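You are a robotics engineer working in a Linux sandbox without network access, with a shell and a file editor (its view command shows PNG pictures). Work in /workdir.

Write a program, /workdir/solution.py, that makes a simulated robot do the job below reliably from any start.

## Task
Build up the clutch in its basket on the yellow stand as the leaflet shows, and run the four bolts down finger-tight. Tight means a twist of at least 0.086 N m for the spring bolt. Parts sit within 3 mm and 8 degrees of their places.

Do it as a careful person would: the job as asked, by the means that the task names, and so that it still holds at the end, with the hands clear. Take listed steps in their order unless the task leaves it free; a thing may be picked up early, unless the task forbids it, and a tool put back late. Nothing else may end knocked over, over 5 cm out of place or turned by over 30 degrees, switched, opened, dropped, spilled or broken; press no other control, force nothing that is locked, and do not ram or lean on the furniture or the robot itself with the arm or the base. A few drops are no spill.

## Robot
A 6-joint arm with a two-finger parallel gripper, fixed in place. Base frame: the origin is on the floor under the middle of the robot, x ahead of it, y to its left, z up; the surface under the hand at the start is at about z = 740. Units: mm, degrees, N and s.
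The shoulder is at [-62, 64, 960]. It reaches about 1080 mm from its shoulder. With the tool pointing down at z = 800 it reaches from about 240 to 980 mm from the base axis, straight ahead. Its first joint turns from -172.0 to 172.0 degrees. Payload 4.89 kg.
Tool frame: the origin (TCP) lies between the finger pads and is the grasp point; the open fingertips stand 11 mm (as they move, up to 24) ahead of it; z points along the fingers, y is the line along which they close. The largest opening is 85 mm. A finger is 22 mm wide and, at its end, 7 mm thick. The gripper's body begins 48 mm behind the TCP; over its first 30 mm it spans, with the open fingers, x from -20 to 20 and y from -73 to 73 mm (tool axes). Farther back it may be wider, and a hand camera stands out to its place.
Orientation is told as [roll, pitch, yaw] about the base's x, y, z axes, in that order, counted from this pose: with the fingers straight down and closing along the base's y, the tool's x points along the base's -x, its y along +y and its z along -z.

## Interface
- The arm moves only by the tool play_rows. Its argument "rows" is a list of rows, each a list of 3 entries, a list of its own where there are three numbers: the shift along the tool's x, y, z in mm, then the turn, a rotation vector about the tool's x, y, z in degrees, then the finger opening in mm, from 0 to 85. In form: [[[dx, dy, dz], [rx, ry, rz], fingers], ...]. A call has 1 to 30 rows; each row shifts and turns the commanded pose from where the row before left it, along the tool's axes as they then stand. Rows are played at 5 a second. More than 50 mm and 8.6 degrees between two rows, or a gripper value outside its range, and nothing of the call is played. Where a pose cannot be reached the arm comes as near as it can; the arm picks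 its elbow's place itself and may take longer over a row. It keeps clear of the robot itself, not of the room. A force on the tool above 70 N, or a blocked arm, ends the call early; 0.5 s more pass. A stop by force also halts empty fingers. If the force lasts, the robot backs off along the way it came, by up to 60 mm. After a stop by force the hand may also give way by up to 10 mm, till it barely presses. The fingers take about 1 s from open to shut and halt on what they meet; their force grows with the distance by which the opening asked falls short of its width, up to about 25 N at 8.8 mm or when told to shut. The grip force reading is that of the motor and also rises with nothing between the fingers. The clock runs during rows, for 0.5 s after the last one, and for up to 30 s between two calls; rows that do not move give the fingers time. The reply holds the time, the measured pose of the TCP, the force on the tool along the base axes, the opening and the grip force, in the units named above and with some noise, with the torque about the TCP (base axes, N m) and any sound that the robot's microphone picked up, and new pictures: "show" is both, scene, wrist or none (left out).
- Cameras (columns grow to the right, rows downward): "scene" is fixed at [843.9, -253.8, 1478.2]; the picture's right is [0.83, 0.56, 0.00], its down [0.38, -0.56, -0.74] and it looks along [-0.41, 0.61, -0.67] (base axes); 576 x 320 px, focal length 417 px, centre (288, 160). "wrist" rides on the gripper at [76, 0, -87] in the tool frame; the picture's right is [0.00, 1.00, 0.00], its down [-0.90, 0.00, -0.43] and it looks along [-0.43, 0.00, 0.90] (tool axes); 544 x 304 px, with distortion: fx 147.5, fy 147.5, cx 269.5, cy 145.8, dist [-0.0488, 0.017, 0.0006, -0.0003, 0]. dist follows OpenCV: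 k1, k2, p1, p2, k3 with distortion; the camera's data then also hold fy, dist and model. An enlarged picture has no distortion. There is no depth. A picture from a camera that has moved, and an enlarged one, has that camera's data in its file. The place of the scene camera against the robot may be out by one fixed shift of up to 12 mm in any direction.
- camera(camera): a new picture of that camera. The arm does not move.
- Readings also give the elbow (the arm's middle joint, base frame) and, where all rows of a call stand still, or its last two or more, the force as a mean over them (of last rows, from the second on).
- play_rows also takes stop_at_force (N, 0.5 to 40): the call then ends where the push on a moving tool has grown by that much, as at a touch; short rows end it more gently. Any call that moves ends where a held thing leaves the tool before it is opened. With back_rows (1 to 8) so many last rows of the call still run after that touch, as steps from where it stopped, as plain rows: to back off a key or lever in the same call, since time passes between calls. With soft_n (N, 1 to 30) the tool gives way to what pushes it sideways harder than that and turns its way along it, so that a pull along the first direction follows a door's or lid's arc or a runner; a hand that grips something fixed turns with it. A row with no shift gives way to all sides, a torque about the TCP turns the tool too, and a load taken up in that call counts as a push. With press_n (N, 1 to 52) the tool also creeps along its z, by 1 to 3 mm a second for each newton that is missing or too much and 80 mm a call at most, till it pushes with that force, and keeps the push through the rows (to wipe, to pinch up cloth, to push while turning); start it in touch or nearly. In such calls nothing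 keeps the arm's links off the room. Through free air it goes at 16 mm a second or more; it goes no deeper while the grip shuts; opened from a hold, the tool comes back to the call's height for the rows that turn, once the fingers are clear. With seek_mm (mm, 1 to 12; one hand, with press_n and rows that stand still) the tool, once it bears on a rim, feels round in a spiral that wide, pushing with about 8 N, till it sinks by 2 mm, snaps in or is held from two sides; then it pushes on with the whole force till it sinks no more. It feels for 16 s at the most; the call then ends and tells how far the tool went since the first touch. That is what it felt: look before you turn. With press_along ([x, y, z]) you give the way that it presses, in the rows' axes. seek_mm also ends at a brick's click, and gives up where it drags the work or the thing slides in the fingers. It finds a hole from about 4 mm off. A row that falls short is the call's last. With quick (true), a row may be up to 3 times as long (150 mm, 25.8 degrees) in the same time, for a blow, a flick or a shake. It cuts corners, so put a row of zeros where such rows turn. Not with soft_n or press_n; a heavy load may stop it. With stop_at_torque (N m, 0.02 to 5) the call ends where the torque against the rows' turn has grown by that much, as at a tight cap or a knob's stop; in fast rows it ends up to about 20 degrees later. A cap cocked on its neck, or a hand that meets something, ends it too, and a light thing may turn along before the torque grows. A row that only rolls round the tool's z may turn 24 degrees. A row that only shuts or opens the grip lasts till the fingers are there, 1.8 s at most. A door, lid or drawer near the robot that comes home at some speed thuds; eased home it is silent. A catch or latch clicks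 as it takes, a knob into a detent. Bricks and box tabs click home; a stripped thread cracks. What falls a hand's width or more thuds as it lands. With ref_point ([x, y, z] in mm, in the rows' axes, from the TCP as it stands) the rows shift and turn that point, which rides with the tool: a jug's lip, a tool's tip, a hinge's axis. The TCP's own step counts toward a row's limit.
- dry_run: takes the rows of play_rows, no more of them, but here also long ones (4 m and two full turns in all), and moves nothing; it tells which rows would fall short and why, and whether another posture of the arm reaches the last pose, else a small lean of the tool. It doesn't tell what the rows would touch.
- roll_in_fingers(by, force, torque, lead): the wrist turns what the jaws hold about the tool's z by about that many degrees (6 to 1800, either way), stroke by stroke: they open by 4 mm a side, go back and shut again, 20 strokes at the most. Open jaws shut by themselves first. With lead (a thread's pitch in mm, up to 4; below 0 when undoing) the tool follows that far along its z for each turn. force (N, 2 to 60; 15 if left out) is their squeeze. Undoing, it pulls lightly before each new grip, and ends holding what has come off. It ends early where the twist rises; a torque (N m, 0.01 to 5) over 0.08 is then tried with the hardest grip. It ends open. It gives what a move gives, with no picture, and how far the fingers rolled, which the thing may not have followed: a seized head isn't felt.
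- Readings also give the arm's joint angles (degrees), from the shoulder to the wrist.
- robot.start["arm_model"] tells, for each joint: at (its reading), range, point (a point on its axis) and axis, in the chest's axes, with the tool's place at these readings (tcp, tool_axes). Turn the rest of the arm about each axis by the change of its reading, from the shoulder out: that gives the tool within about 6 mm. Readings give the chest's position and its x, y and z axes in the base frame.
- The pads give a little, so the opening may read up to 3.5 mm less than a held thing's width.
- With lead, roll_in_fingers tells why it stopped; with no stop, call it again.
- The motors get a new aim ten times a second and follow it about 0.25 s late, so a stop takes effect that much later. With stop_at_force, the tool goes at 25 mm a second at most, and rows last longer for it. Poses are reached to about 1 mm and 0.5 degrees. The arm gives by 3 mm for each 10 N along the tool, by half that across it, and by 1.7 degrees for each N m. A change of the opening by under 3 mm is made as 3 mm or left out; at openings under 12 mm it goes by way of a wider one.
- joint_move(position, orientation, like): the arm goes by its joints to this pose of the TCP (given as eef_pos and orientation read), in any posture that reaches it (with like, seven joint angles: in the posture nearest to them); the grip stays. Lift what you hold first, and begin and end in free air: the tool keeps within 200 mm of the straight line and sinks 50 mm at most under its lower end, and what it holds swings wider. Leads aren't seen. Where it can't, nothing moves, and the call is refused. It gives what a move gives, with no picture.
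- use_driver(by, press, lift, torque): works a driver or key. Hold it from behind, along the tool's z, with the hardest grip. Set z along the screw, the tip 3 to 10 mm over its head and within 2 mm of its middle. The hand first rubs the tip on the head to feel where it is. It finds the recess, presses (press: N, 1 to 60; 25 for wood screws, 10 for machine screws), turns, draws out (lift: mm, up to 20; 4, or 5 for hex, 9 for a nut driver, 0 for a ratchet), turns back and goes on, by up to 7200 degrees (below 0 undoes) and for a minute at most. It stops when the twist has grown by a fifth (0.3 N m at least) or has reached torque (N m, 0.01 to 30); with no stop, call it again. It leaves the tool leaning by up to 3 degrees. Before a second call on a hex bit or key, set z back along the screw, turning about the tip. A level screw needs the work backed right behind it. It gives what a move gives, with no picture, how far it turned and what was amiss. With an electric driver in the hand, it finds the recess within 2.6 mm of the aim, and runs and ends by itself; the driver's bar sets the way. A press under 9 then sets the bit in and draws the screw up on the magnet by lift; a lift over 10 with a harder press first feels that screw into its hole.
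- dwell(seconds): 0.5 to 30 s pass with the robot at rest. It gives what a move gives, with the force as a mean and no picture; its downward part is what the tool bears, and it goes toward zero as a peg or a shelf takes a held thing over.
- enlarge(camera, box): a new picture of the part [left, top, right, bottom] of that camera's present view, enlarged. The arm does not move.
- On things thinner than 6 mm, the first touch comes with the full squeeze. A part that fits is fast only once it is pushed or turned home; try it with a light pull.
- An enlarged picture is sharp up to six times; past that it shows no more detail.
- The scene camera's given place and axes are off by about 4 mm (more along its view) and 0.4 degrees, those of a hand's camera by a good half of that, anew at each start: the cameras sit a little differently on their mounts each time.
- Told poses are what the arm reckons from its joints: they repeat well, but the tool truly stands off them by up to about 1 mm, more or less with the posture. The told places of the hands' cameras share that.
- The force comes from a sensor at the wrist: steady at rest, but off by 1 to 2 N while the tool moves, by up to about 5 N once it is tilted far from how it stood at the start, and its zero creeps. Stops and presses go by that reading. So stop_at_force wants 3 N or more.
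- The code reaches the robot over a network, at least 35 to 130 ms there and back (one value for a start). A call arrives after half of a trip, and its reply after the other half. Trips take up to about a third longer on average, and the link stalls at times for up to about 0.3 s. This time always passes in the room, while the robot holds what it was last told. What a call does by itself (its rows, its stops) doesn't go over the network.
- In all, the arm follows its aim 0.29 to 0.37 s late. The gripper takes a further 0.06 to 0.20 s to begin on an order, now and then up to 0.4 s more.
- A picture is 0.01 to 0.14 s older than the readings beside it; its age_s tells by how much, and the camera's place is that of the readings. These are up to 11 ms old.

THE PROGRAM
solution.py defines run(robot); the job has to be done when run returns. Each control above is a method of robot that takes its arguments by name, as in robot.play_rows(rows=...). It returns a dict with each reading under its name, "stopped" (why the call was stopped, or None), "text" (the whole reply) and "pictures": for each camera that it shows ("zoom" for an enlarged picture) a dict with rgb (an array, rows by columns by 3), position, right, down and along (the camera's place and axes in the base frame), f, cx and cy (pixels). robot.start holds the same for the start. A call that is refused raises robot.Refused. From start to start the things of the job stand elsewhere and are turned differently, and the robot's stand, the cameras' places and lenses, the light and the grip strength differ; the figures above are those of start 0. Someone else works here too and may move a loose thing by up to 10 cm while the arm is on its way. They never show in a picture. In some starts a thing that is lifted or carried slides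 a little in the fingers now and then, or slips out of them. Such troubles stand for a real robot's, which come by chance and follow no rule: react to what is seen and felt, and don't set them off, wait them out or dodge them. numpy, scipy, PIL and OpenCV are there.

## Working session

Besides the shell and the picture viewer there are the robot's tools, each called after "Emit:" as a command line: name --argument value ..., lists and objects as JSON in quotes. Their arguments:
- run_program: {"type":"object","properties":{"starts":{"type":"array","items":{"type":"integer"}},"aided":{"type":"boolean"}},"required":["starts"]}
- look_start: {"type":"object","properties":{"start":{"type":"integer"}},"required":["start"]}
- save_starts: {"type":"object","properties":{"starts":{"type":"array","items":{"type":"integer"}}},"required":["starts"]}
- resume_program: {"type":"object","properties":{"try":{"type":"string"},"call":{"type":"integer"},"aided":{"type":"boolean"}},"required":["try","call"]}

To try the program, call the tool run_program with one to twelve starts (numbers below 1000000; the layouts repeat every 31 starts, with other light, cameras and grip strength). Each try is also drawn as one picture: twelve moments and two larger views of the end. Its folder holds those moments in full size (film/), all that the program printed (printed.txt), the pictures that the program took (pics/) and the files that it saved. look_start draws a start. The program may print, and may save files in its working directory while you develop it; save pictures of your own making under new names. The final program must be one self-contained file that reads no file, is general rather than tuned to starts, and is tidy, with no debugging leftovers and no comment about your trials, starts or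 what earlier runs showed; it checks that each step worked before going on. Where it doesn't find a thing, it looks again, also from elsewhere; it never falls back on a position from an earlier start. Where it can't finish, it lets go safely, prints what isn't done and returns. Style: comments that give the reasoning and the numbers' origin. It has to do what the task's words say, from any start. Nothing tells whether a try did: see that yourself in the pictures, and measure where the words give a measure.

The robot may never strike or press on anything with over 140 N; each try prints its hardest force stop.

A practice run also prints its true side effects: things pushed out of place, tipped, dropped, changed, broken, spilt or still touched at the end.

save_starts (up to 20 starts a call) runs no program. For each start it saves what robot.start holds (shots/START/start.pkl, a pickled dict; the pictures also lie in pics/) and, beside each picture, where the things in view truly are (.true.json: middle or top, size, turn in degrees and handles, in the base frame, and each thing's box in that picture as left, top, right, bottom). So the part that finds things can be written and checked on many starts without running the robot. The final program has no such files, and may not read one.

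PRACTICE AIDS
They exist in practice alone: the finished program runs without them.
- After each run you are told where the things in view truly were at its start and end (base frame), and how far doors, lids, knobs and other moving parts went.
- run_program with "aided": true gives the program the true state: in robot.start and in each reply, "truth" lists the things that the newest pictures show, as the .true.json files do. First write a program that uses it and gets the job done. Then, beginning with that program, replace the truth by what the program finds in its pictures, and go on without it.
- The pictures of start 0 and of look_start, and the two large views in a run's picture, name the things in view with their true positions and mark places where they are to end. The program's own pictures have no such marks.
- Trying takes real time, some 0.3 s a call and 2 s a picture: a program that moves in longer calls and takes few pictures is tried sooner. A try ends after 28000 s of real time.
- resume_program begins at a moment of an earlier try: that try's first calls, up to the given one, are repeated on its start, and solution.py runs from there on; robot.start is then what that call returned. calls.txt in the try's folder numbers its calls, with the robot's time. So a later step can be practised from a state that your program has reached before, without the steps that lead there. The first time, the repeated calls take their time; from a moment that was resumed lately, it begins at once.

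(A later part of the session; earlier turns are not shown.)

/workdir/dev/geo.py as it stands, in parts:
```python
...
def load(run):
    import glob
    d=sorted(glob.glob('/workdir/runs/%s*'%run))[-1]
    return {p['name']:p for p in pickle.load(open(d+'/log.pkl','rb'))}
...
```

```bash
cd /workdir; cat src/c_bench.py
```

```text
# ---------------------------------------------------------------- the bench

CRUISE = TABLE + 140.0       # the TCP's height on the way: what it holds clears the finished clutch by 9 mm
EYE_LEVEL = TABLE + 207.0    # the camera's height for a close look, with the fingertips 20 mm over the clutch

# The camera with its bracket, and the wrist's flange, in the tool frame.
UPPER_BOXES = np.array([([38, -32, -118], [102, 32, -74]), ([-45, -45, -242], [45, 45, -100])], float)
# Extra room wanted round each of hand_boxes and UPPER_BOXES: the pads' place is known best.
ALLOWANCE = np.array([5, 0, 1, 3, 3, 0, 1, 3, 3, 7, 10], float)


class Sighting:
    """Something that looks like a loose part. failed: tool poses that didn't get hold of it."""

    def __init__(self, kind, spot, score):
        self.kind, self.spot, self.score, self.failed = kind, spot, score, []

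    def envelope(self):
        radius = self.kind.radius + (4 if isinstance(self.kind, Turned) else 2)
        return self.spot * [1, 1, 0] + shell([(0, TABLE + 19), (radius, TABLE + 19), (0, TABLE + 11 + self.kind.height)],
                                             spacing=5)


def board_fixtures(left):
    """Points on a board's edge and on what is fixed to it, in the board's frame. The left one has
    three pairs of rails and the washer's pedestal; the right one two pairs and nine pegs."""
    points = [BOARD_EDGES[:, :3], repeated(4, line([BOARD_HALF, -150, BOARD_TOP], [BOARD_HALF, 150, BOARD_TOP], 150))[:, :3]]
    for x, y in [(-75, 75), (-75, -75), (75, 75)] if left else [(75, 75), (75, -75)]:
        points += [sheet([x - 52, y + rail - 3, 17], 104 * X, 6 * Y, 3) for rail in (-25, 25)]
    if left:
        points.append(shell([(12, 17), (10, 17), (10, 21), (0, 21)]))
    else:
        for i in (-1, 0, 1):
            for j in (-1, 0, 1):
                radius, top = [(8.0, 23), (7.0, 25), (5.5, 17)][abs(i) + abs(j)]
                points.append(shell([(radius, 11), (radius, top), (0, top)], (48 * i - 75, 48 * j - 75), 1.5))
    return np.vstack(points)


STAND_BODY = np.vstack([sheet([-75, -75, 14], 150 * X, 150 * Y, 3),
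                        shell([(69, 22), (59, 26), (59, RIM), (53.5, RIM), (53.5, FLOOR)], spacing=2.5),
                        shell([(53, FLOOR), (11, FLOOR), (11, SHAFT_TOP), (0, SHAFT_TOP)], spacing=4)])


def best_square(plan, layer, seen, half, yaws, inset, allowed=1.0):
    """Score and pose of the square whose rim, inset wide, best has the layer inside and not outside."""
    x, y = plan.offsets(1.45 * half + 20)
    found = []
    for yaw in yaws:
        c, s = heading(yaw)[:2]
        out = np.maximum(np.abs(c * x + s * y), np.abs(c * y - s * x)) - half
        score = plan.mean(layer, seen, (out < 0) & (out > -inset)) - plan.mean(layer, seen, (out > 0) & (out < 14))
        i, j = np.unravel_index((score * allowed).argmax(), score.shape)
        found.append((score[i, j], level([*plan.xy[i, j], TABLE], yaw)))
    return max(found, key=lambda t: t[0])


class Bench:
    """What stands where, and how to get about among it."""

    def __init__(self, arm, eyes):
        self.arm, self.eyes = arm, eyes
        self.stand = self.frame = None       # frame: at the stand, x along the boards, y toward the leaflet
        self.boards, self.loose, self.dismissed, self.fitted = [], [], [], []
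        self.fixed = self.leaflet = np.empty((0, 3))

    # ---- getting about

    def camera_at(self, eye, yaw, lean=0.0):
        """The tool pose that puts the camera at eye, or as near it as the arm reaches."""
        R = pointing(yaw, lean)
        T = pose(eye - R @ CAMERA_AT, R)
        outward = unit((T[:3, 3] - self.arm.shoulder) * [1, 1, 0])
        step = 10 * outward * (1 if apart(T[:3, 3], self.arm.shoulder) < 450 else -1)
        for _ in range(40):
            if self.arm.wrist(T) is not None:
                break
            T = shifted(T, step)
        return T

    def travel(self, goal):
        """Up, across and down. Places beside the leaflet are left and reached straight from the front."""
        route = []
        for T in (self.arm.T, goal):
            T = shifted(T, max(0.0, CRUISE - T[2, 3]) * Z)
            behind = max(0.0, carry(inverse(self.frame), T[:3, 3])[1] - 40)
            far = apart(self.arm.p, goal[:3, 3]) > 150
            route.append([T, shifted(T, -behind * far * self.frame[:3, 1])])
        if apart(self.arm.p, goal[:3, 3]) < 150 and min(self.arm.p[2], goal[2, 3]) > CRUISE - 25:
            route = [[], []]
        self.arm.move(*route[0], *route[1][::-1], goal)

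    def ground(self, points):
        """The height of the table or board under each point."""
        points = np.asarray(points, float)
        height = np.full(points.shape[:-1], self.stand[2, 3])
        for board in self.boards:
            height[(np.abs(carry(inverse(board), points)[..., :2]) < BOARD_HALF).all(-1)] += BOARD_TOP
        return height

    def obstacles(self, near, leave_out=lambda sighting: False):
        points = np.vstack([self.fixed, self.leaflet] + [carry(T, kind.body) for kind, T in self.fitted]
                           + [s.envelope() for s in self.loose if not leave_out(s)])
        # Only tall things matter beyond the fingers' reach, as the hand leans by 63 degrees at most.
        distance = np.hypot(*(points - near)[:, :2].T)
        return points[(distance < 400) & (points[:, 2] - TABLE > 0.25 * (distance - 130))]

    def clearance(self, T, openings, points):
        """By how much the hand at T, at these openings, stays clear of the points and the ground."""
        wrist = self.arm.wrist(T)
        if wrist is None or wrist[:, 2].min() < TABLE + 125:      # its housings are up to 60 mm in radius
            return -np.inf
        local, least = carry(inverse(T), points), np.inf
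        if len(self.leaflet):
            least = np.linalg.norm(self.leaflet[::7, None] - wrist, axis=2).min() - 70
        for opening in openings:
            for (low, high), allowance in zip(np.vstack([hand_boxes(opening), UPPER_BOXES]), ALLOWANCE):
                corners = carry(T, np.where([[i & 1, i & 2, i & 4] for i in range(8)], high, low))
                if (corners[:, 2] - self.ground(corners)).min() < allowance + 0.3:
                    return -np.inf
                gaps = np.maximum(low - local, local - high)
                gaps = gaps[gaps.max(1) < allowance + 12]
                if len(gaps):
                    inside = np.minimum(gaps.max(1), 0)
                    least = min(least, (np.linalg.norm(np.maximum(gaps, 0), axis=1) + inside).min() - allowance)
        return least

    # ---- finding the stand, the boards and the leaflet

    def spot_stand(self, view):
        """Where a yellow ring of the stand's size surrounds something that isn't yellow; else None."""
        plan = Plan(self.arm.shoulder, 1100, 4.0)
        yellow, seen = plan.lay([view], TABLE + 12, lambda v: v.hue["gold"])
        rim, middle, beyond = (plan.mean(yellow, seen, plan.band(*r)) for r in ((68, 82), (0, 50), (112, 130)))
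        peaks = plan.peaks(rim - 2 * middle - 2 * beyond, 0.2, 100)
        return np.append(peaks[0][1], TABLE) if peaks else None

    def stand_guesses(self):
        """From the scene camera first, then from the hand camera looking all round."""
        arm = self.arm
        yield self.spot_stand(View(arm.robot.start["pictures"]["scene"]))
        for turn in (0, -90, 90, -160):
            arm.move(pose(arm.p, pointing(arm.azimuth(arm.p) + turn)))
            yield self.spot_stand(self.eyes.look(arm.p - 300 * Z, 1000))
            yield self.spot_stand(View(arm.robot.camera(camera="scene")["pictures"]["scene"]))

    def find_stand(self):
        arm, eyes = self.arm, self.eyes
        arm.move(shifted(arm.T, max(0.0, TABLE + 340 - arm.p[2]) * Z))      # the leaflet stands 270 mm high
        for guess in self.stand_guesses():
            if guess is None:
                continue
            arm.opening = 85.0
            arm.move(self.camera_at(guess + 427 * Z, arm.azimuth(guess)))
            wide = eyes.look(guess, 1000)
            guess = self.spot_stand(wide)
            if guess is not None:
                view, plan = eyes.look(guess, 150), Plan(guess, 140, 1.5)
                score, stand = best_square(plan, *plan.lay([view], TABLE + 12, lambda v: v.hue["gold"]),
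                                           75, range(0, 90, 2), 6)
                if score > 0.4:
                    break
        else:
            raise Trouble("the yellow stand was not found")
        floor = view.sample(view.smooth, view.project(carry(stand, arc(25, FLOOR)[None, :, :3])))
        eyes.white = np.median(floor[0], axis=0)
        # The boards lie to the stand's sides, and the robot stands in front of it.
        wood = materials(wide.smooth, eyes.white)["wood"]

        def boards_beside(frame):
            points = carry(frame, np.vstack([sheet([x, -130, BOARD_TOP], 200 * X, 200 * Y, 10) for x in (-360, 160)]))
            points = points[wide.sees(points)]
            return wide.sample(wood, wide.project(points)[None]).mean() if len(points) else 0.0
        frames = [stand @ level((0, 0, 0), yaw) for yaw in range(0, 360, 90)]
        self.frame = max((F for F in frames if carry(inverse(F), arm.shoulder)[1] < 0), key=boards_beside)
        self.stand = self.frame

    def calibrate(self):
        """Finds how the hand camera sits on its mount, together with the stand's pose, from five
        views with the hand turned and leaning. A touch on the shaft ties the heights to the fingertips."""
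        arm, eyes, views = self.arm, self.eyes, []
        top, azimuth = carry(self.stand, SHAFT_TOP * Z), arm.azimuth(self.stand[:3, 3])
        for turn, lean, height, back in ((0, 0, 230, 0), (-100, 0, 150, 0), (100, 0, 150, 0),
                                         (50, 22, 130, 110), (-40, -18, 160, 20)):
            arm.move(self.camera_at(top + height * Z - back * heading(azimuth + turn), azimuth + turn, lean))
            views.append(eyes.look(top - 25 * Z, 85))
        arm.opening = 0.0
        arm.move(pose(top + 90 * Z, pointing(azimuth)), pose(top + 36 * Z, pointing(azimuth)))
        if not arm.feel(-20 * Z):
            raise Trouble("the shaft was not where the pictures showed it")
        table = arm.p[2] - tip_reach(0) - SHAFT_TOP
        arm.opening = 85.0
        arm.move(shifted(arm.T, 70 * Z))

        edges = np.vstack([STAND_EDGES, SHAFT_EDGES])
        x = np.r_[np.zeros(6), self.stand[:3, 3], yaw_of(self.stand)]

        def misses(x):
            # The priors are the stated errors of the mount, and the touch's 0.2 mm.
            parts = [x[:3] / 3, x[3:6] / 0.3, np.full(25, (x[8] - table) / 1.0)]
            for view, points, target, normal in matches:
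                view.mend(x[:6])
                parts.append(((view.project(carry(level(x[6:9], x[9]), points)) - target) * normal).sum(1))
            return np.concatenate(parts)
        for reach in (14, 8, 5, 3, 2, 2):
            matches = []
            for view in views:
                view.mend(x[:6])
                seen = edges[view.sees(carry(level(x[6:9], x[9]), edges[:, :3]))]
                target, normal, found = find_edges(view, placed(level(x[6:9], x[9]), seen), reach)
                matches.append((view, seen[found, :3], target[found], normal[found]))
            x = least_squares(misses, x, loss="cauchy", f_scale=max(0.4, reach / 6)).x
        if np.median(np.abs(misses(x))) > 0.6:
            raise Trouble("the views of the stand do not agree")
        eyes.mount, self.stand = x[:6], level(x[6:9], x[9])

    def find_furniture(self, views):
        plan = Plan(self.frame[:3, 3], 620, 3.0)
        local = carry(inverse(self.frame), plan.points(TABLE))
        wood, seen = plan.lay(views, TABLE + BOARD_TOP, lambda v: v.hue["wood"])
        fixed = [carry(self.stand, STAND_BODY)]
        for side in (-1, 1):
            allowed = np.hypot(local[..., 0] - 270 * side, local[..., 1]) < 190
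            score, board = best_square(plan, wood, seen, BOARD_HALF, yaw_of(self.frame) + np.arange(-24, 25, 2), 14, allowed)
            if score < 0.4:
                raise Trouble("a board was not found")
            board[2, 3] = self.stand[2, 3]
            board, _ = fit(views, BOARD_EDGES, board, [9, 9, 0.01, 0.01, 0.01, 3], (8, 4, 2, 1.5))
            self.boards.append(board)
            fixed.append(carry(board, board_fixtures(side < 0)))
        self.fixed = np.vstack(fixed)
        self.frame = level(self.stand[:3, 3], bearing(self.boards[0][:3, 0] + self.boards[1][:3, 0]))

        # The leaflet's foot is a 425 mm line with white paper behind it and none before it.
        paper, seen = plan.lay(views, TABLE, lambda v: v.hue["grey"])
        allowed = (np.abs(local[..., 0]) < 250) & (local[..., 1] > 90) & (local[..., 1] < 330)
        x, y = plan.offsets(260)
        found = []
        for yaw in yaw_of(self.frame) + np.arange(-30, 31, 2):
            c, s = heading(yaw)[:2]
            along, behind = np.abs(c * x + s * y), c * y - s * x
            inside = (along < 212) & (behind > 0) & (behind < 12)
            score = plan.mean(paper, seen, inside) - plan.mean(paper, seen, (along < 240) & (np.abs(behind) < 12) & ~inside)
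            found += [(peak, level([*xy, TABLE], yaw)) for peak, xy in plan.peaks(np.float32(score * allowed), 0.3, 200)[:1]]
        if found:      # it leans back by 145 mm over its height of 265 mm
            foot = max(found, key=lambda t: t[0])[1]
            self.leaflet = carry(foot, sheet([-220, -3, 0], 440 * X, np.array([0, 148, 272]), 8))

    # ---- finding the parts

    def survey(self, attempt=0):
        """Looks the bench over from four places, which differ from one attempt to the next,
        and lists the loose parts."""
        views, yaw = [], yaw_of(self.frame)
        if abs(wrap(yaw - self.arm.azimuth(self.stand[:3, 3]))) > 90:
            yaw += 180
        x_shift, y_shift = ((0, -20), (110, -100), (-90, 30), (60, -170))[attempt % 4]
        stops = [carry(self.frame, [x + x_shift, y_shift, 0]) for x in (-390, -130, 130, 390)]
        for stop in stops[::1 if apart(stops[0], self.arm.p) < apart(stops[-1], self.arm.p) else -1]:
            self.arm.opening = 85.0
            self.travel(self.camera_at(stop + 330 * Z - 40 * heading(yaw), yaw))
            middle = stop - y_shift * self.frame[:3, 1]
            views += [self.eyes.look(middle + aside * self.frame[:3, 1], 140) for aside in (-140, 130)]
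        if not self.boards:
            self.find_furniture(views)
        self.list_parts(views)

    def list_parts(self, views):
        """The best sightings of each kind that is still to be fitted. Large parts come first,
        since their holes and shadows can pass for small ones."""
        self.loose = []
        for kind in KINDS:
            left = kind.count - sum(fitted is kind for fitted, _ in self.fitted)
            if left:
                for sighting in sorted((s for view in views for s in self.sightings(kind, view)), key=lambda s: -s.score):
                    listed = sum(s.kind is kind for s in self.loose)
                    if listed < left + isinstance(kind, Turned) and not self.explained(sighting):
                        self.loose.append(sighting)

    def sightings(self, kind, view):
        height, width = view.rgb.shape[:2]
        plan = Plan(view.at_height([width / 2, height / 2], TABLE), 330, 2.0 if kind.radius > 30 else 1.5)
        z = TABLE + 17
        if kind in (BOLT, PIN):      # the stand has the one's colour and its gear the other's
            plan.blind = np.abs(carry(inverse(self.stand), plan.points(z))[..., :2]).max(2) < 79
        for score, xy in plan.peaks(kind.rate(plan, view, z), kind.least, max(9, kind.radius / 2)):
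            # A steep view tells the place better than a slanting one.
            yield Sighting(kind, np.append(xy, z), score * -view.ray(view.project([*xy, z]))[2])

    def explained(self, sighting):
        """Whether a sighting is nothing new: listed or dismissed already, the clutch or the leaflet."""
        kind, spot = sighting.kind, sighting.spot
        for other in self.loose + self.dismissed:
            solid = other.kind in (WASHER, HUB, PLATE) and other in self.loose
            if (other.kind is kind or solid) and apart(spot, other.spot) < max(15, other.kind.radius):
                return True
        if len(self.leaflet):
            along, back = unit(self.leaflet[1] - self.leaflet[0]), spot - self.leaflet[0]
            depth = back @ np.cross(Z, along)
            if depth > -8 and -0.6 * depth < back @ along < 440 + 0.6 * depth:
                return True
        x, y, _ = carry(inverse(self.frame), spot)
        return abs(x) > 620 or abs(y) > 400 or np.hypot(x, y) < (70 if kind is SPRING else 45)

    def close_views(self, point, window, slant=1.0):
        """Three views of a point, from its sides and from the near side, with the hand clear of the leaflet."""
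        arm, options = self.arm, []
        points = self.obstacles(point)
        for turn in (0, -45, 45, -90, 90, -135, 135):
            yaw = arm.azimuth(point) + turn
            eyes_at = [np.append(point[:2], EYE_LEVEL) + slant * (aside * heading(yaw + 90) - back * heading(yaw))
                       for aside, back in ((-85, 0), (0, 70), (85, 0))]
            poses = [self.camera_at(eye, yaw) for eye in eyes_at]
            short = max(apart(carry(T, CAMERA_AT), eye) for T, eye in zip(poses, eyes_at))
            room = min(self.clearance(T, [85.0], points) for T in poses)
            options.append((min(room, 6) - short / 20, poses))
            if options[-1][0] > 5.9:
                break
        merit, poses = max(options, key=lambda t: t[0])
        if merit < -8:
            raise Trouble("there is no room to look")
        views = []
        for T in poses[::1 if apart(poses[0][:3, 3], arm.p) < apart(poses[-1][:3, 3], arm.p) else -1]:
            arm.opening = 85.0
            self.travel(T)
            views.append(self.eyes.look(point, window))
        return views

    def neighbours(self, kind, T, views):
        """Points that all views show in a small part's colour, other than those of the part at T."""
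        middle = carry(T, kind.height / 2 * Z)
        plan = Plan(middle, kind.window, 1.5)
        points = np.vstack([plan.points(z).reshape(-1, 3) for z in np.arange(3, 38, 2.0) + self.stand[2, 3]])
        points = points[points[:, 2] > self.ground(points)]
        found = []
        for other in (SPRING, BOLT, PIN):
            keep = points
            if other is not SPRING:      # shadows, the stand and the washer share the others' colours
                spots = [s.spot for s in self.loose if s.kind is other] + [np.zeros(3)]
                keep = keep[cKDTree(np.array(spots)[:, :2]).query(keep[:, :2])[0] < 22]
            votes = np.zeros(len(keep))
            for view in views:
                pixels = np.clip(view.project(keep).round().astype(int), 0, np.array(view.rgb.shape[1::-1]) - 1)
                shown = other.mask(view, middle)[pixels[:, 1], pixels[:, 0]] > 0.5
                seen = view.sees(keep)
                votes += np.where(seen, np.where(shown, 1, -9), 0)
            found.append(keep[votes >= 2])
        found = np.vstack(found)
        # The views leave a peak over the part itself; it lies within the part's outline from above.
        own = cKDTree(carry(T, kind.body)[:, :2]).query(found[:, :2])[0] < 2.5
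        if isinstance(kind, Turned):
            hull = cv2.convexHull(np.float32(carry(T, kind.body)[:, :2]))
            own |= np.array([cv2.pointPolygonTest(hull, xy, True) > -1.5 for xy in found[:, :2].tolist()], bool)
        return found[~own]

    def free_spots(self, near):
        """Places on the boards with at least 35 mm of bare wood all round, the nearest good ones first."""
        points = np.vstack([self.fixed] + [s.envelope() for s in self.loose])
        spots = np.vstack([carry(board, sheet([-110, -110, BOARD_TOP], 220 * X, 220 * Y, 12)) for board in self.boards])
        room = cKDTree(points[:, :2]).query(spots[:, :2])[0]
        merit, chosen = np.minimum(room, 60) - 0.03 * np.linalg.norm(spots - near, axis=1), []
        for i in np.argsort(-merit):
            if room[i] > 35 and len(chosen) < 3 and all(apart(spots[i], other) > 60 for other in chosen):
                chosen.append(spots[i])
        return chosen
```

```bash
cd /workdir; cat dev/e4.py; cat dev/ld.py; cat dev/lib0.py; cat dev/mont.py; ls runs; ls start0/pics shots/0 shots/0/pics
```

```text
import pickle
def truth(robot,name,near=None,cam='scene'):
    t=robot.camera(camera=cam)['truth']
    t=t['things'] if isinstance(t,dict) else t
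    c=[x for x in t if x['name']==name]
    if near is not None: c.sort(key=lambda x:apart(x['centre'],near))
    return c
def show(T): return '%s yaw %.2f tilt %.2f'%(T[:3,3].round(2),yaw_of(T),tilt_of(T))
def calibrate(arm,eyes,B):
    views=[]; az=arm.azimuth(B[:3,3]); top=B[:3,3]+46*Z
    for dy,lean,h,back in ((0,0,190,0),(-100,0,150,0),(100,0,150,0),(50,22,130,110),(-40,-18,160,20)):
        R=pointing(az+dy,lean); eye=top+h*Z-back*heading(az+dy)
        arm.move(pose(eye-R@CAMERA_AT,R))
        views+=[(eyes.look(top-25*Z,85),np.vstack([STAND_EDGES,SHAFT_EDGES]))]
    x=np.r_[np.zeros(6),B[:3,3],yaw_of(B)]
    for reach in (14,8,5,3,2,2):
        M=[]
        for v,E in views:
            v.mend(x[:6]); W=placed(level(x[6:9],x[9]),E); s=v.sees(W[:,:3]); t,n,f=find_edges(v,W[s],reach); M.append((v,E[s][f,:3],t[f],n[f]))
        def res(x):
            o=[x[:3]/3,x[3:6]/.3]
            for v,P,t,n in M: v.mend(x[:6]); o.append(((v.project(carry(level(x[6:9],x[9]),P))-t)*n).sum(1))
            return np.concatenate(o)
        r=least_squares(res,x,loss='cauchy',f_scale=max(.4,reach/6)); x=r.x
    print('cal',x.round(2),np.median(abs(r.fun)).round(2)); eyes.mount=x[:6]
    return level(x[6:9],x[9])
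def run(robot):
    arm=Arm(robot); eyes=Eyes(arm); log=[]
    def keep(name,v): cv2.imwrite(name+'.png',v.rgb[:,:,::-1]); log.append((name,v)); return v
    T0=robot.start['truth']; T0=T0['things'] if isinstance(T0,dict) else T0
    def guess(t): return level([t['centre'][0],t['centre'][1],t['foot_top_z'][0]],t['yaw'])
    B=guess([t for t in T0 if t['name']=='clutch basket'][0])
    arm.move(pose(B[:3,3]+200*Z,arm.R))
    B=calibrate(arm,eyes,B); b=B[:3,3]
    HI=880
    def hi(T): return pose([T[0,3],T[1,3],HI],T[:3,:3])
    def inspect(name,t,E,r,yaw):
        G=guess(t); R=pointing(yaw); eye=G[:3,3]*[1,1,0]+(HI+87)*Z
        arm.move(hi(arm.T),pose(eye-R@CAMERA_AT,R)); v=keep(name+'_see',eyes.look(G[:3,3],r))
        T,s=fit([v],E,G,[3,3,.5,.5,.5,3]); print(name,'seen',show(T),round(s,2),t['centre'],t['yaw']); return T
    def near_yaw(yaw,period,p): az=arm.azimuth(p); return az+wrap(yaw-az,period)
    def grab(name,T,G,opening,shut,E,r):
        arm.opening=opening; arm.move(hi(G),shifted(G,14*Z)); arm.settle(shifted(G,14*Z))
        print('  touch',arm.feel(G[:3,3]-arm.p),(arm.p-G[:3,3]).round(1)); H=inverse(arm.T)@T
        arm.fingers(shut); print('  width',arm.width,arm.reply['grasp_force'],arm.force,arm.reply['stopped'])
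        arm.move(shifted(arm.T,20*Z),step=8); arm.move(hi(arm.T)); print('  lifted',arm.width,arm.reply['grasp_force'],arm.force)
        v=keep(name+'_held',eyes.look((arm.T@H)[:3,3],r))
        N,s=fit([v],E,arm.T@H,[1,1,1,2,2,2]); print('  in hand moved',show(inverse(arm.T@H)@N),round(s,2)); return inverse(arm.T)@N
    def put(name,H,goal,hover,opening,E,r,extra=0):
        G=goal@inverse(H); arm.move(hi(G),shifted(G,hover*Z),step=25); arm.settle(shifted(G,hover*Z))
        v=keep(name+'_over',eyes.look((arm.T@H)[:3,3],r))
        N,s=fit([v],E,arm.T@H,[1,1,1,2,2,2]); print('  over moved',show(inverse(arm.T@H)@N),round(s,2))
        t=arm.feel(G[:3,3]-arm.p-extra*Z); print('  touch',t,(arm.p-G[:3,3]).round(1),arm.force)
        arm.fingers(opening); print('  open',arm.width,arm.reply['stopped'],arm.reply['text'].split('\n')[-1][:100]); arm.move(hi(arm.T))
        R=arm.R; arm.opening=85; arm.move(pose(b*[1,1,0]+(HI+70)*Z-R@CAMERA_AT,R)); keep(name+'_done',eyes.look(b+40*Z,66))
        for t in truth(robot,name.split('#')[0],b,'wrist')[:3]: print('  truth',t['centre'],t['yaw'],t['tilt'],t['foot_top_z'])
    # washer
    t=truth(robot,'thrust washer')[0]; yaw=arm.azimuth(t['centre']); T=inspect('thrust washer',t,WASHER_EDGES,28,yaw)
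    G=pose(T[:3,3]+(tip_reach(38)-2.5)*Z,pointing(yaw)); H=grab('thrust washer',T,G,48,0,WASHER_EDGES,28)
    put('thrust washer',H,level(b+(FLOOR+2.5)*Z,yaw_of(T)),28,46,WASHER_EDGES,28,2)
    t=truth(robot,'clutch hub')[0]; yaw=near_yaw(t['yaw']+45,90,t['centre']); T=inspect('clutch hub',t,HUB_EDGES,60,yaw)
    yaw=near_yaw(yaw_of(T)+45,90,t['centre'])
    G=pose(T[:3,3]+(POST_TOP-16+tip_reach(63))*Z,pointing(yaw)); H=grab('clutch hub',T,G,73,0,HUB_EDGES,60)
    goal=level(b+(FLOOR+2)*Z,yaw_of(T)+near_yaw(yaw_of(B)+45,90,b)-yaw)
    put('clutch hub',H,goal,22,72,HUB_EDGES,60,2)
    HT,s=fit([log[-1][1]],HUB_EDGES,goal,[1,1,1,.5,.5,3]); print('hub in',show(HT),s)
    for k,(name,E,mode) in enumerate((('friction plate',FRICTION_EDGES,'pinch'),('steel plate',STEEL_EDGES,'pinch'),('friction plate',FRICTION_EDGES,'in'),('steel plate',STEEL_EDGES,'in'),('friction plate',FRICTION_EDGES,'pinch'))):
        t=truth(robot,name,b); t=[x for x in t if apart(x['centre'],b)>50][0]; nm=name+'#%d'%k; print(mode)
        fr=name[0]=='f'; ri,ro=(42.7,59.3) if fr else (39.65,52.3); yi=np.sqrt(ri**2-121)
        T=inspect(nm,t,E,66,arm.azimuth(t['centre']))
        if mode=='pinch':
            yaw=near_yaw(yaw_of(T),180,t['centre']); w=ro-yi; side=1
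            G=pose(T[:3,3]+side*(yi+ro)/2*heading(yaw+90)+(tip_reach(w)-2)*Z,pointing(yaw)); H=grab(nm,T,G,w+10,0,E,66); op=w+6
            z=RIM+2.7 if not fr else FLOOR+2+DRUM_TOP+2.7
        else:
            yaw=near_yaw(yaw_of(T),180,t['centre']); w=2*(yi-7)
            G=pose(T[:3,3]+(tip_reach(w)-2)*Z,pointing(yaw)); H=grab(nm,T,G,w-10,min(85,w+10),E,66); op=w-6
            z=FLOOR+2+DRUM_TOP+2.7
        ref=B if fr else HT
        goal=level([ref[0,3],ref[1,3],b[2]+z],yaw_of(T)+near_yaw(yaw_of(ref),90,b)-yaw)
        put(nm,H,goal,8,op,E,66)
    pickle.dump([(n,v.__dict__) for n,v in log],open('log.pkl','wb'))
import glob,pickle,os
exec(''.join(open(f).read() for f in sorted(glob.glob('/workdir/src/*.py'))))
np.set_printoptions(suppress=True,precision=2,linewidth=160)
def rundir(run): return sorted(glob.glob('/workdir/runs/%s*'%run))[-1]
def show(T): return '%s yaw %.2f tilt %.2f'%(T[:3,3].round(2),yaw_of(T),tilt_of(T))
def draw(v,E,s=1,col=(0,255,0),im=None):
    if im is None: im=cv2.resize(v.rgb[:,:,::-1],None,fx=s,fy=s,interpolation=cv2.INTER_CUBIC)
    if len(E):
        for (u,w),ok in zip(v.project(E[:,:3]),v.sees(E[:,:3])):
            if abs(u)<5e3 and abs(w)<5e3: cv2.circle(im,(int((u+.5)*s),int((w+.5)*s)),1 if s>1 else 0,col if ok else (255,0,255),-1)
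    return im
def grid(ims,cols,path='/tmp/a.png'):
    H=max(i.shape[0] for i in ims); W=max(i.shape[1] for i in ims); rows=(len(ims)+cols-1)//cols
    o=np.zeros((rows*H,cols*W,3),np.uint8)
    for k,i in enumerate(ims): o[k//cols*H:k//cols*H+i.shape[0],k%cols*W:k%cols*W+i.shape[1]]=i if i.ndim==3 else i[...,None]
    cv2.imwrite(path,o)
def label(im,t): cv2.putText(im,str(t),(3,14),0,0.5,(0,255,255),1); return im
def data(name):
    return pickle.load(open('/workdir/runs/%s/log.pkl'%name,'rb'))
def view_of(e,mount=np.zeros(6),white=np.ones(3)): return View(e["pic"],mount,white,e["hand"],e["opening"])
SETS=['008_start%d'%s for s in (3,4,8,9,10,13)]
def truth_pose(t):
    return level([t['centre'][0],t['centre'][1],t['foot_top_z'][0]],t['yaw'])
def offline_cal(d):
    b=[t for t in d['known'] if t['name']=='clutch basket'][0]
    views=[view_of(e) for e in d['log'] if e['name'][:3]=='cal']; E=np.vstack([STAND_EDGES,SHAFT_EDGES])
    x=np.r_[np.zeros(6),b['centre'][:2],740,b['yaw']]
    for reach in (14,8,5,3,2,2):
        M=[]
        for v in views:
            v.mend(x[:6]); W=placed(level(x[6:9],x[9]),E); s=v.sees(W[:,:3]); t,n,f=find_edges(v,W[s],reach); M.append((v,E[s][f,:3],t[f],n[f]))
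        def res(x):
            o=[x[:3]/3,x[3:6]/.3]
            for v,P,t,n in M: v.mend(x[:6]); o.append(((v.project(carry(level(x[6:9],x[9]),P))-t)*n).sum(1))
            return np.concatenate(o)
        r=least_squares(res,x,loss='cauchy',f_scale=max(.4,reach/6)); x=r.x
    v=views[0]; v.mend(x[:6]); B=level(x[6:9],x[9])
    white=np.median(v.sample(v.smooth,v.project(carry(B,arc(30,26)[:,:3]))[None])[0],0)
    return x[:6],B,white
import numpy as np, cv2, pickle
from scipy.spatial.transform import Rotation as Rot
R0=np.diag([-1.,1.,-1.])
def rot(rpy): return Rot.from_euler('xyz',rpy,degrees=True).as_matrix()@R0
def down(yaw,lean=0,side=0):
    return rot([0,0,yaw])@Rot.from_euler('y',lean,degrees=True).as_matrix()@Rot.from_euler('x',side,degrees=True).as_matrix()
class Arm:
    def __init__(s,robot):
        s.r=robot; s.take(robot.start); s.grip=85.; s.log=[]; s.n=0
    def take(s,r):
        s.last=r; s.p=np.array(r['eef_pos'],float); s.R=rot(r['orientation']); return r
    def rows(s,p,R,step=40,ang=8,grip=None,frm=None):
        p0,Ra=frm or (s.p,s.R)
        g=s.grip if grip is None else grip
        rv=Rot.from_matrix(Ra.T@R).as_rotvec(degrees=True); d=np.array(p,float)-p0
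        n=max(1,int(np.ceil(max(np.linalg.norm(d)/step,np.linalg.norm(rv)/ang))))
        out=[]
        for i in range(n):
            Ri=Ra@Rot.from_rotvec(rv*i/n,degrees=True).as_matrix()
            out.append([(Ri.T@d/n).tolist(),(rv/n).tolist(),float(g)])
        return out
    def play(s,rows,**k):
        for i in range(0,len(rows),30):
            r=s.take(s.r.play_rows(rows=rows[i:i+30],**k))
            if r['stopped']: print('STOP',r['stopped']); break
        s.grip=rows[-1][2]
        return r
    def go(s,p,R=None,step=40,grip=None,**k):
        R=s.R if R is None else R
        r=s.play(s.rows(p,R,step=step,grip=grip),**k)
        return r
    def fingers(s,g):
        return s.play([[[0,0,0],[0,0,0],float(g)]])
    def state(s,tag=''):
        r=s.last
        print(tag,'t',r['time'],'p',r['eef_pos'],r['orientation'],'F',r['wrist_force'],'T',r['wrist_torque'],'w',r['gripper_width'],r['grasp_force'],r['stopped'])
    def keep(s,name,p):
        p=dict(p); p['name']=name; p['tcp']=s.p.copy(); p['R']=s.R.copy(); p['w']=s.last['gripper_width']
        s.log.append(p); cv2.imwrite(name+'.png',p['rgb'][:,:,::-1]); return p
    def shot(s,name,cam='wrist'):
        return s.keep(name,s.r.camera(camera=cam)['pictures'][cam])
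    def zoom(s,name,pt,half,cam='wrist'):
        if cam=='wrist':
            c=s.p+s.R@np.array([76,0,-87.]); A=np.array([[0,1,0],[-.9029,0,-.4299],[-.4299,0,.9029]])@s.R.T
            q=A@(np.array(pt,float)-c); x,y=q[:2]/q[2]
            u,v=269.5+147.5*x,145.8+147.5*y; h=half/q[2]*147.5; W,H=544,304
        else:
            P=s.r.start['pictures']['scene'] if not hasattr(s,'sc') else s.sc
            q=np.array([P['right'],P['down'],P['along']])@(np.array(pt,float)-P['position'])
            u,v=P['cx']+P['f']*q[0]/q[2],P['cy']+P['f']*q[1]/q[2]; h=half/q[2]*P['f']; W,H=576,320
        box=[max(0,u-h),max(0,v-h),min(W,u+h),min(H,v+h)]
        return s.keep(name,s.r.enlarge(camera=cam,box=[float(b) for b in box])['pictures']['zoom'])
    def save(s): pickle.dump(s.log,open('log.pkl','wb'))
#!/usr/bin/env python3
import sys,cv2,numpy as np,glob,os
# usage: mont.py run cols names...
run=sys.argv[1]; cols=int(sys.argv[2])
d=run if os.path.isdir(run) else sorted(glob.glob('/workdir/runs/%s*'%run))[-1]
ims=[]
sc=float(os.environ.get('S',1)); sq=os.environ.get('SQ')
for n in sys.argv[3:]:
    for f in sorted(glob.glob(d+'/'+n+'.png')+glob.glob(d+'/'+n+'.jpg')):
        im=cv2.imread(f)
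        if sq: h,w=im.shape[:2]; im=im[:,max(0,(w-h)//2):(w+h)//2].copy()
        if sc!=1: im=cv2.resize(im,None,fx=sc,fy=sc,interpolation=cv2.INTER_CUBIC if sc>1 else cv2.INTER_AREA)
        cv2.putText(im,os.path.basename(f)[:-4],(3,14),0,0.5,(0,255,255),1); ims.append(im)
H=max(i.shape[0] for i in ims); W=max(i.shape[1] for i in ims)
rows=(len(ims)+cols-1)//cols
o=np.zeros((rows*H,cols*W,3),np.uint8)
for k,i in enumerate(ims): o[k//cols*H:k//cols*H+i.shape[0],k%cols*W:k%cols*W+i.shape[1]]=i
cv2.imwrite(os.environ.get('O','/tmp/a.png'),o); print(o.shape)
002_start1
003_start0
004_start0
005_start0
006_start0
007_start1
008_start10
008_start13
008_start3
008_start4
008_start8
008_start9
shots/0:
pics
start.pkl

shots/0/pics:
000_scene.json
000_scene.png
000_scene.true.json
000_wrist.json
000_wrist.png
000_wrist.true.json

start0/pics:
000_scene.json
000_scene.png
000_wrist.json
000_wrist.png
```

View /workdir/start0/pics/000_scene.png

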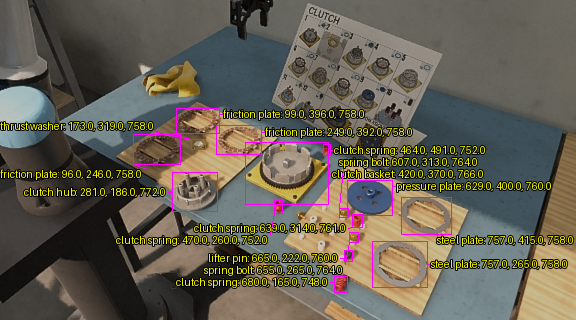

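```bash
cd /workdir; python3 - <<'E'
import json,glob,collections
for s in range(20):
    th={}
    for f in ('scene','wrist'):
        d=json.load(open(f'shots/{s}/pics/000_{f}.true.json'))
        d=d['things'] if isinstance(d,dict) else d
        for t in d: th[(t['name'],tuple(round(x) for x in t['centre']))]=t
    o=[]
    for (n,c),t in sorted(th.items()):
        if n in('clutch spring','spring bolt','lifter pin'): o.append('%s%d@%d'%(n.split()[-1][0] if n!='clutch spring' else 's',round(t['tilt']),t['foot_top_z'][0]))
    print(s,' '.join(o))
E
sed -n 1,40p runs/007_start1/printed.txt | cut -c1-200
```

```text
0 s0@740 s0@740 s0@749 s90@740 p0@749 b0@751 b0@751
1 s0@740 s0@740 s0@749 s90@737 p0@740 b109@742 b109@742
2 s0@740 s0@740 s0@740 s0@749 p0@749 b0@751 b0@751
3 s0@740 s90@740 s0@740 s0@749 p0@751 b109@742 b113@733
4 s0@740 s90@740 s0@749 s0@740 p0@749 b106@744 b109@742
5 s0@740 s0@740 s0@749 s90@737 p0@749 b0@751 b0@751
6 s0@740 s0@740 s0@749 s90@737 p0@749 b109@742 b111@733
7 s90@737 s0@740 s0@749 s0@740 p0@749 b109@742 b109@733
8 s0@740 s0@740 s0@749 s90@740 p70@743 b109@742 b109@733
9 s0@740 s0@740 s90@740 s90@740 p70@742 b109@742 b63@732
10 s0@740 s0@740 s90@740 s90@737 p0@749 b0@751 b105@746
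11 s0@740 s90@740 s0@740 s90@740 p0@740 b109@742 b109@742
12 s0@740 s90@740 s90@740 s90@740 p0@749 b0@751 b0@751
13 s0@740 s0@749 s90@749 s0@749 p0@749 b109@742 b0@751
14 s0@740 s0@740 s0@749 s90@737 p0@751 b109@742 b109@733
15 s0@749 s0@749 s0@749 s0@749 p0@740 b0@751 b112@737
16 s0@740 s0@740 s0@749 s90@737 p0@749 b110@745 b0@751
17 s0@740 s0@740 s0@749 s90@740 p0@749 b0@751 b109@742
18 s0@740 s0@749 s0@749 s0@749 p70@743 b0@751 b111@736
19 s0@740 s0@740 s0@749 s0@749 p0@749 b0@751 b108@746
cal [-1.2000e+00 -2.6900e+00 -3.8300e+00  6.0000e-02 -3.2000e-01  1.1000e-01
  4.1478e+02  5.1772e+02  7.3999e+02 -9.0100e+00] 0.13
thrust washer seen [143.59 425.74 756.76] yaw 2.00 tilt 0.01 1.0 [143.0, 426.0, 758.0] 2.0
  touch False [-0.1  0.2 -0.4]
  width 37.7 31.0 [-0.1 -0.6 -0.1] None
  lifted 37.7 30.5 [-0.1  0.2 -0.7]
  in hand moved [ 0.3  -0.06 -0.07] yaw 0.00 tilt 0.62 0.85
  over moved [-0.12  0.04 -0.2 ] yaw 0.00 tilt 0.28 0.88
  touch True [-0.9 -0.   0.9] [ 0.3 -0.1  0.9]
  open 46.2 None chest axes: [[1.0, 0.0, 0.0], [0.0, 1.0, 0.0], [0.0, 0.0, 1.0]]
  truth [413.0, 518.0, 767.0] 3.0 0 [766.0, 768.0]
clutch hub seen [220.76 353.11 749.2 ] yaw 2.09 tilt 0.08 0.89 [220.0, 353.0, 772.0] 2.0
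  touch False [0.  0.2 0.1]
  width 63.3 30.6 [ 0.3  0.4 -0.3] None
  lifted 63.3 30.3 [-0.2 -0.1 -2.8]
  in hand moved [ 0.36 -0.51 -0.19] yaw -0.06 tilt 0.16 0.75
  over moved [-0.36  0.03 -0.15] yaw 0.11 tilt 0.32 0.77
  touch True [-0.4  0.1  0. ] [ 0.  -0.4 -1.6]
  open 72.9 None chest axes: [[1.0, 0.0, 0.0], [0.0, 1.0, 0.0], [0.0, 0.0, 1.0]]
  truth [414.0, 518.0, 791.0] -10.0 0 [768.0, 815.0]
hub in [414.62 517.93 768.36] yaw -9.40 tilt 0.11 0.8
pinch
friction plate#0 seen [216.32 503.01 756.72] yaw 1.98 tilt 0.05 0.99 [215.0, 503.0, 758.0] 2.0
  touch False [ 0.7 -0.2 -0.2]
  width 17.0 30.7 [-0.6  0.1  0. ] None
  lifted 17.0 31.0 [ 0.  -0.1 -1.1]
  in hand moved [ 1.47 -0.55 -0.01] yaw 1.76 tilt 1.46 0.65
  over moved [-0.   -0.62  0.48] yaw 0.37 tilt 1.48 0.9
  touch False [-1.1 -0.1  0.5] [-2.6 -0.5  0.7]
  open 24.1 None chest axes: [[1.0, 0.0, 0.0], [0.0, 1.0, 0.0], [0.0, 0.0, 1.0]]
  truth [414.0, 519.0, 773.0] 81.0 0 [772.0, 775.0]
  truth [65.0, 498.0, 758.0] 2.0 0 [757.0, 760.0]
  truth [70.0, 349.0, 758.0] 2.0 0 [757.0, 760.0]
pinch
steel plate#1 seen [757.95 514.11 757.55] yaw 0.11 tilt 0.16 0.99 [757.0, 515.0, 758.0] 0.0
  touch False [ 0.3 -0.2  1.1]
  width 13.3 30.5 [-0.2  0.   0.1] None
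  lifted 13.3 30.5 [-0.2 -0.3 -1.4]
  in hand moved [0.89 0.04 0.88] yaw 0.36 tilt 0.66 0.74
  over moved [-0.79 -0.31  0.76] yaw 0.05 tilt 1.40 0.99
```

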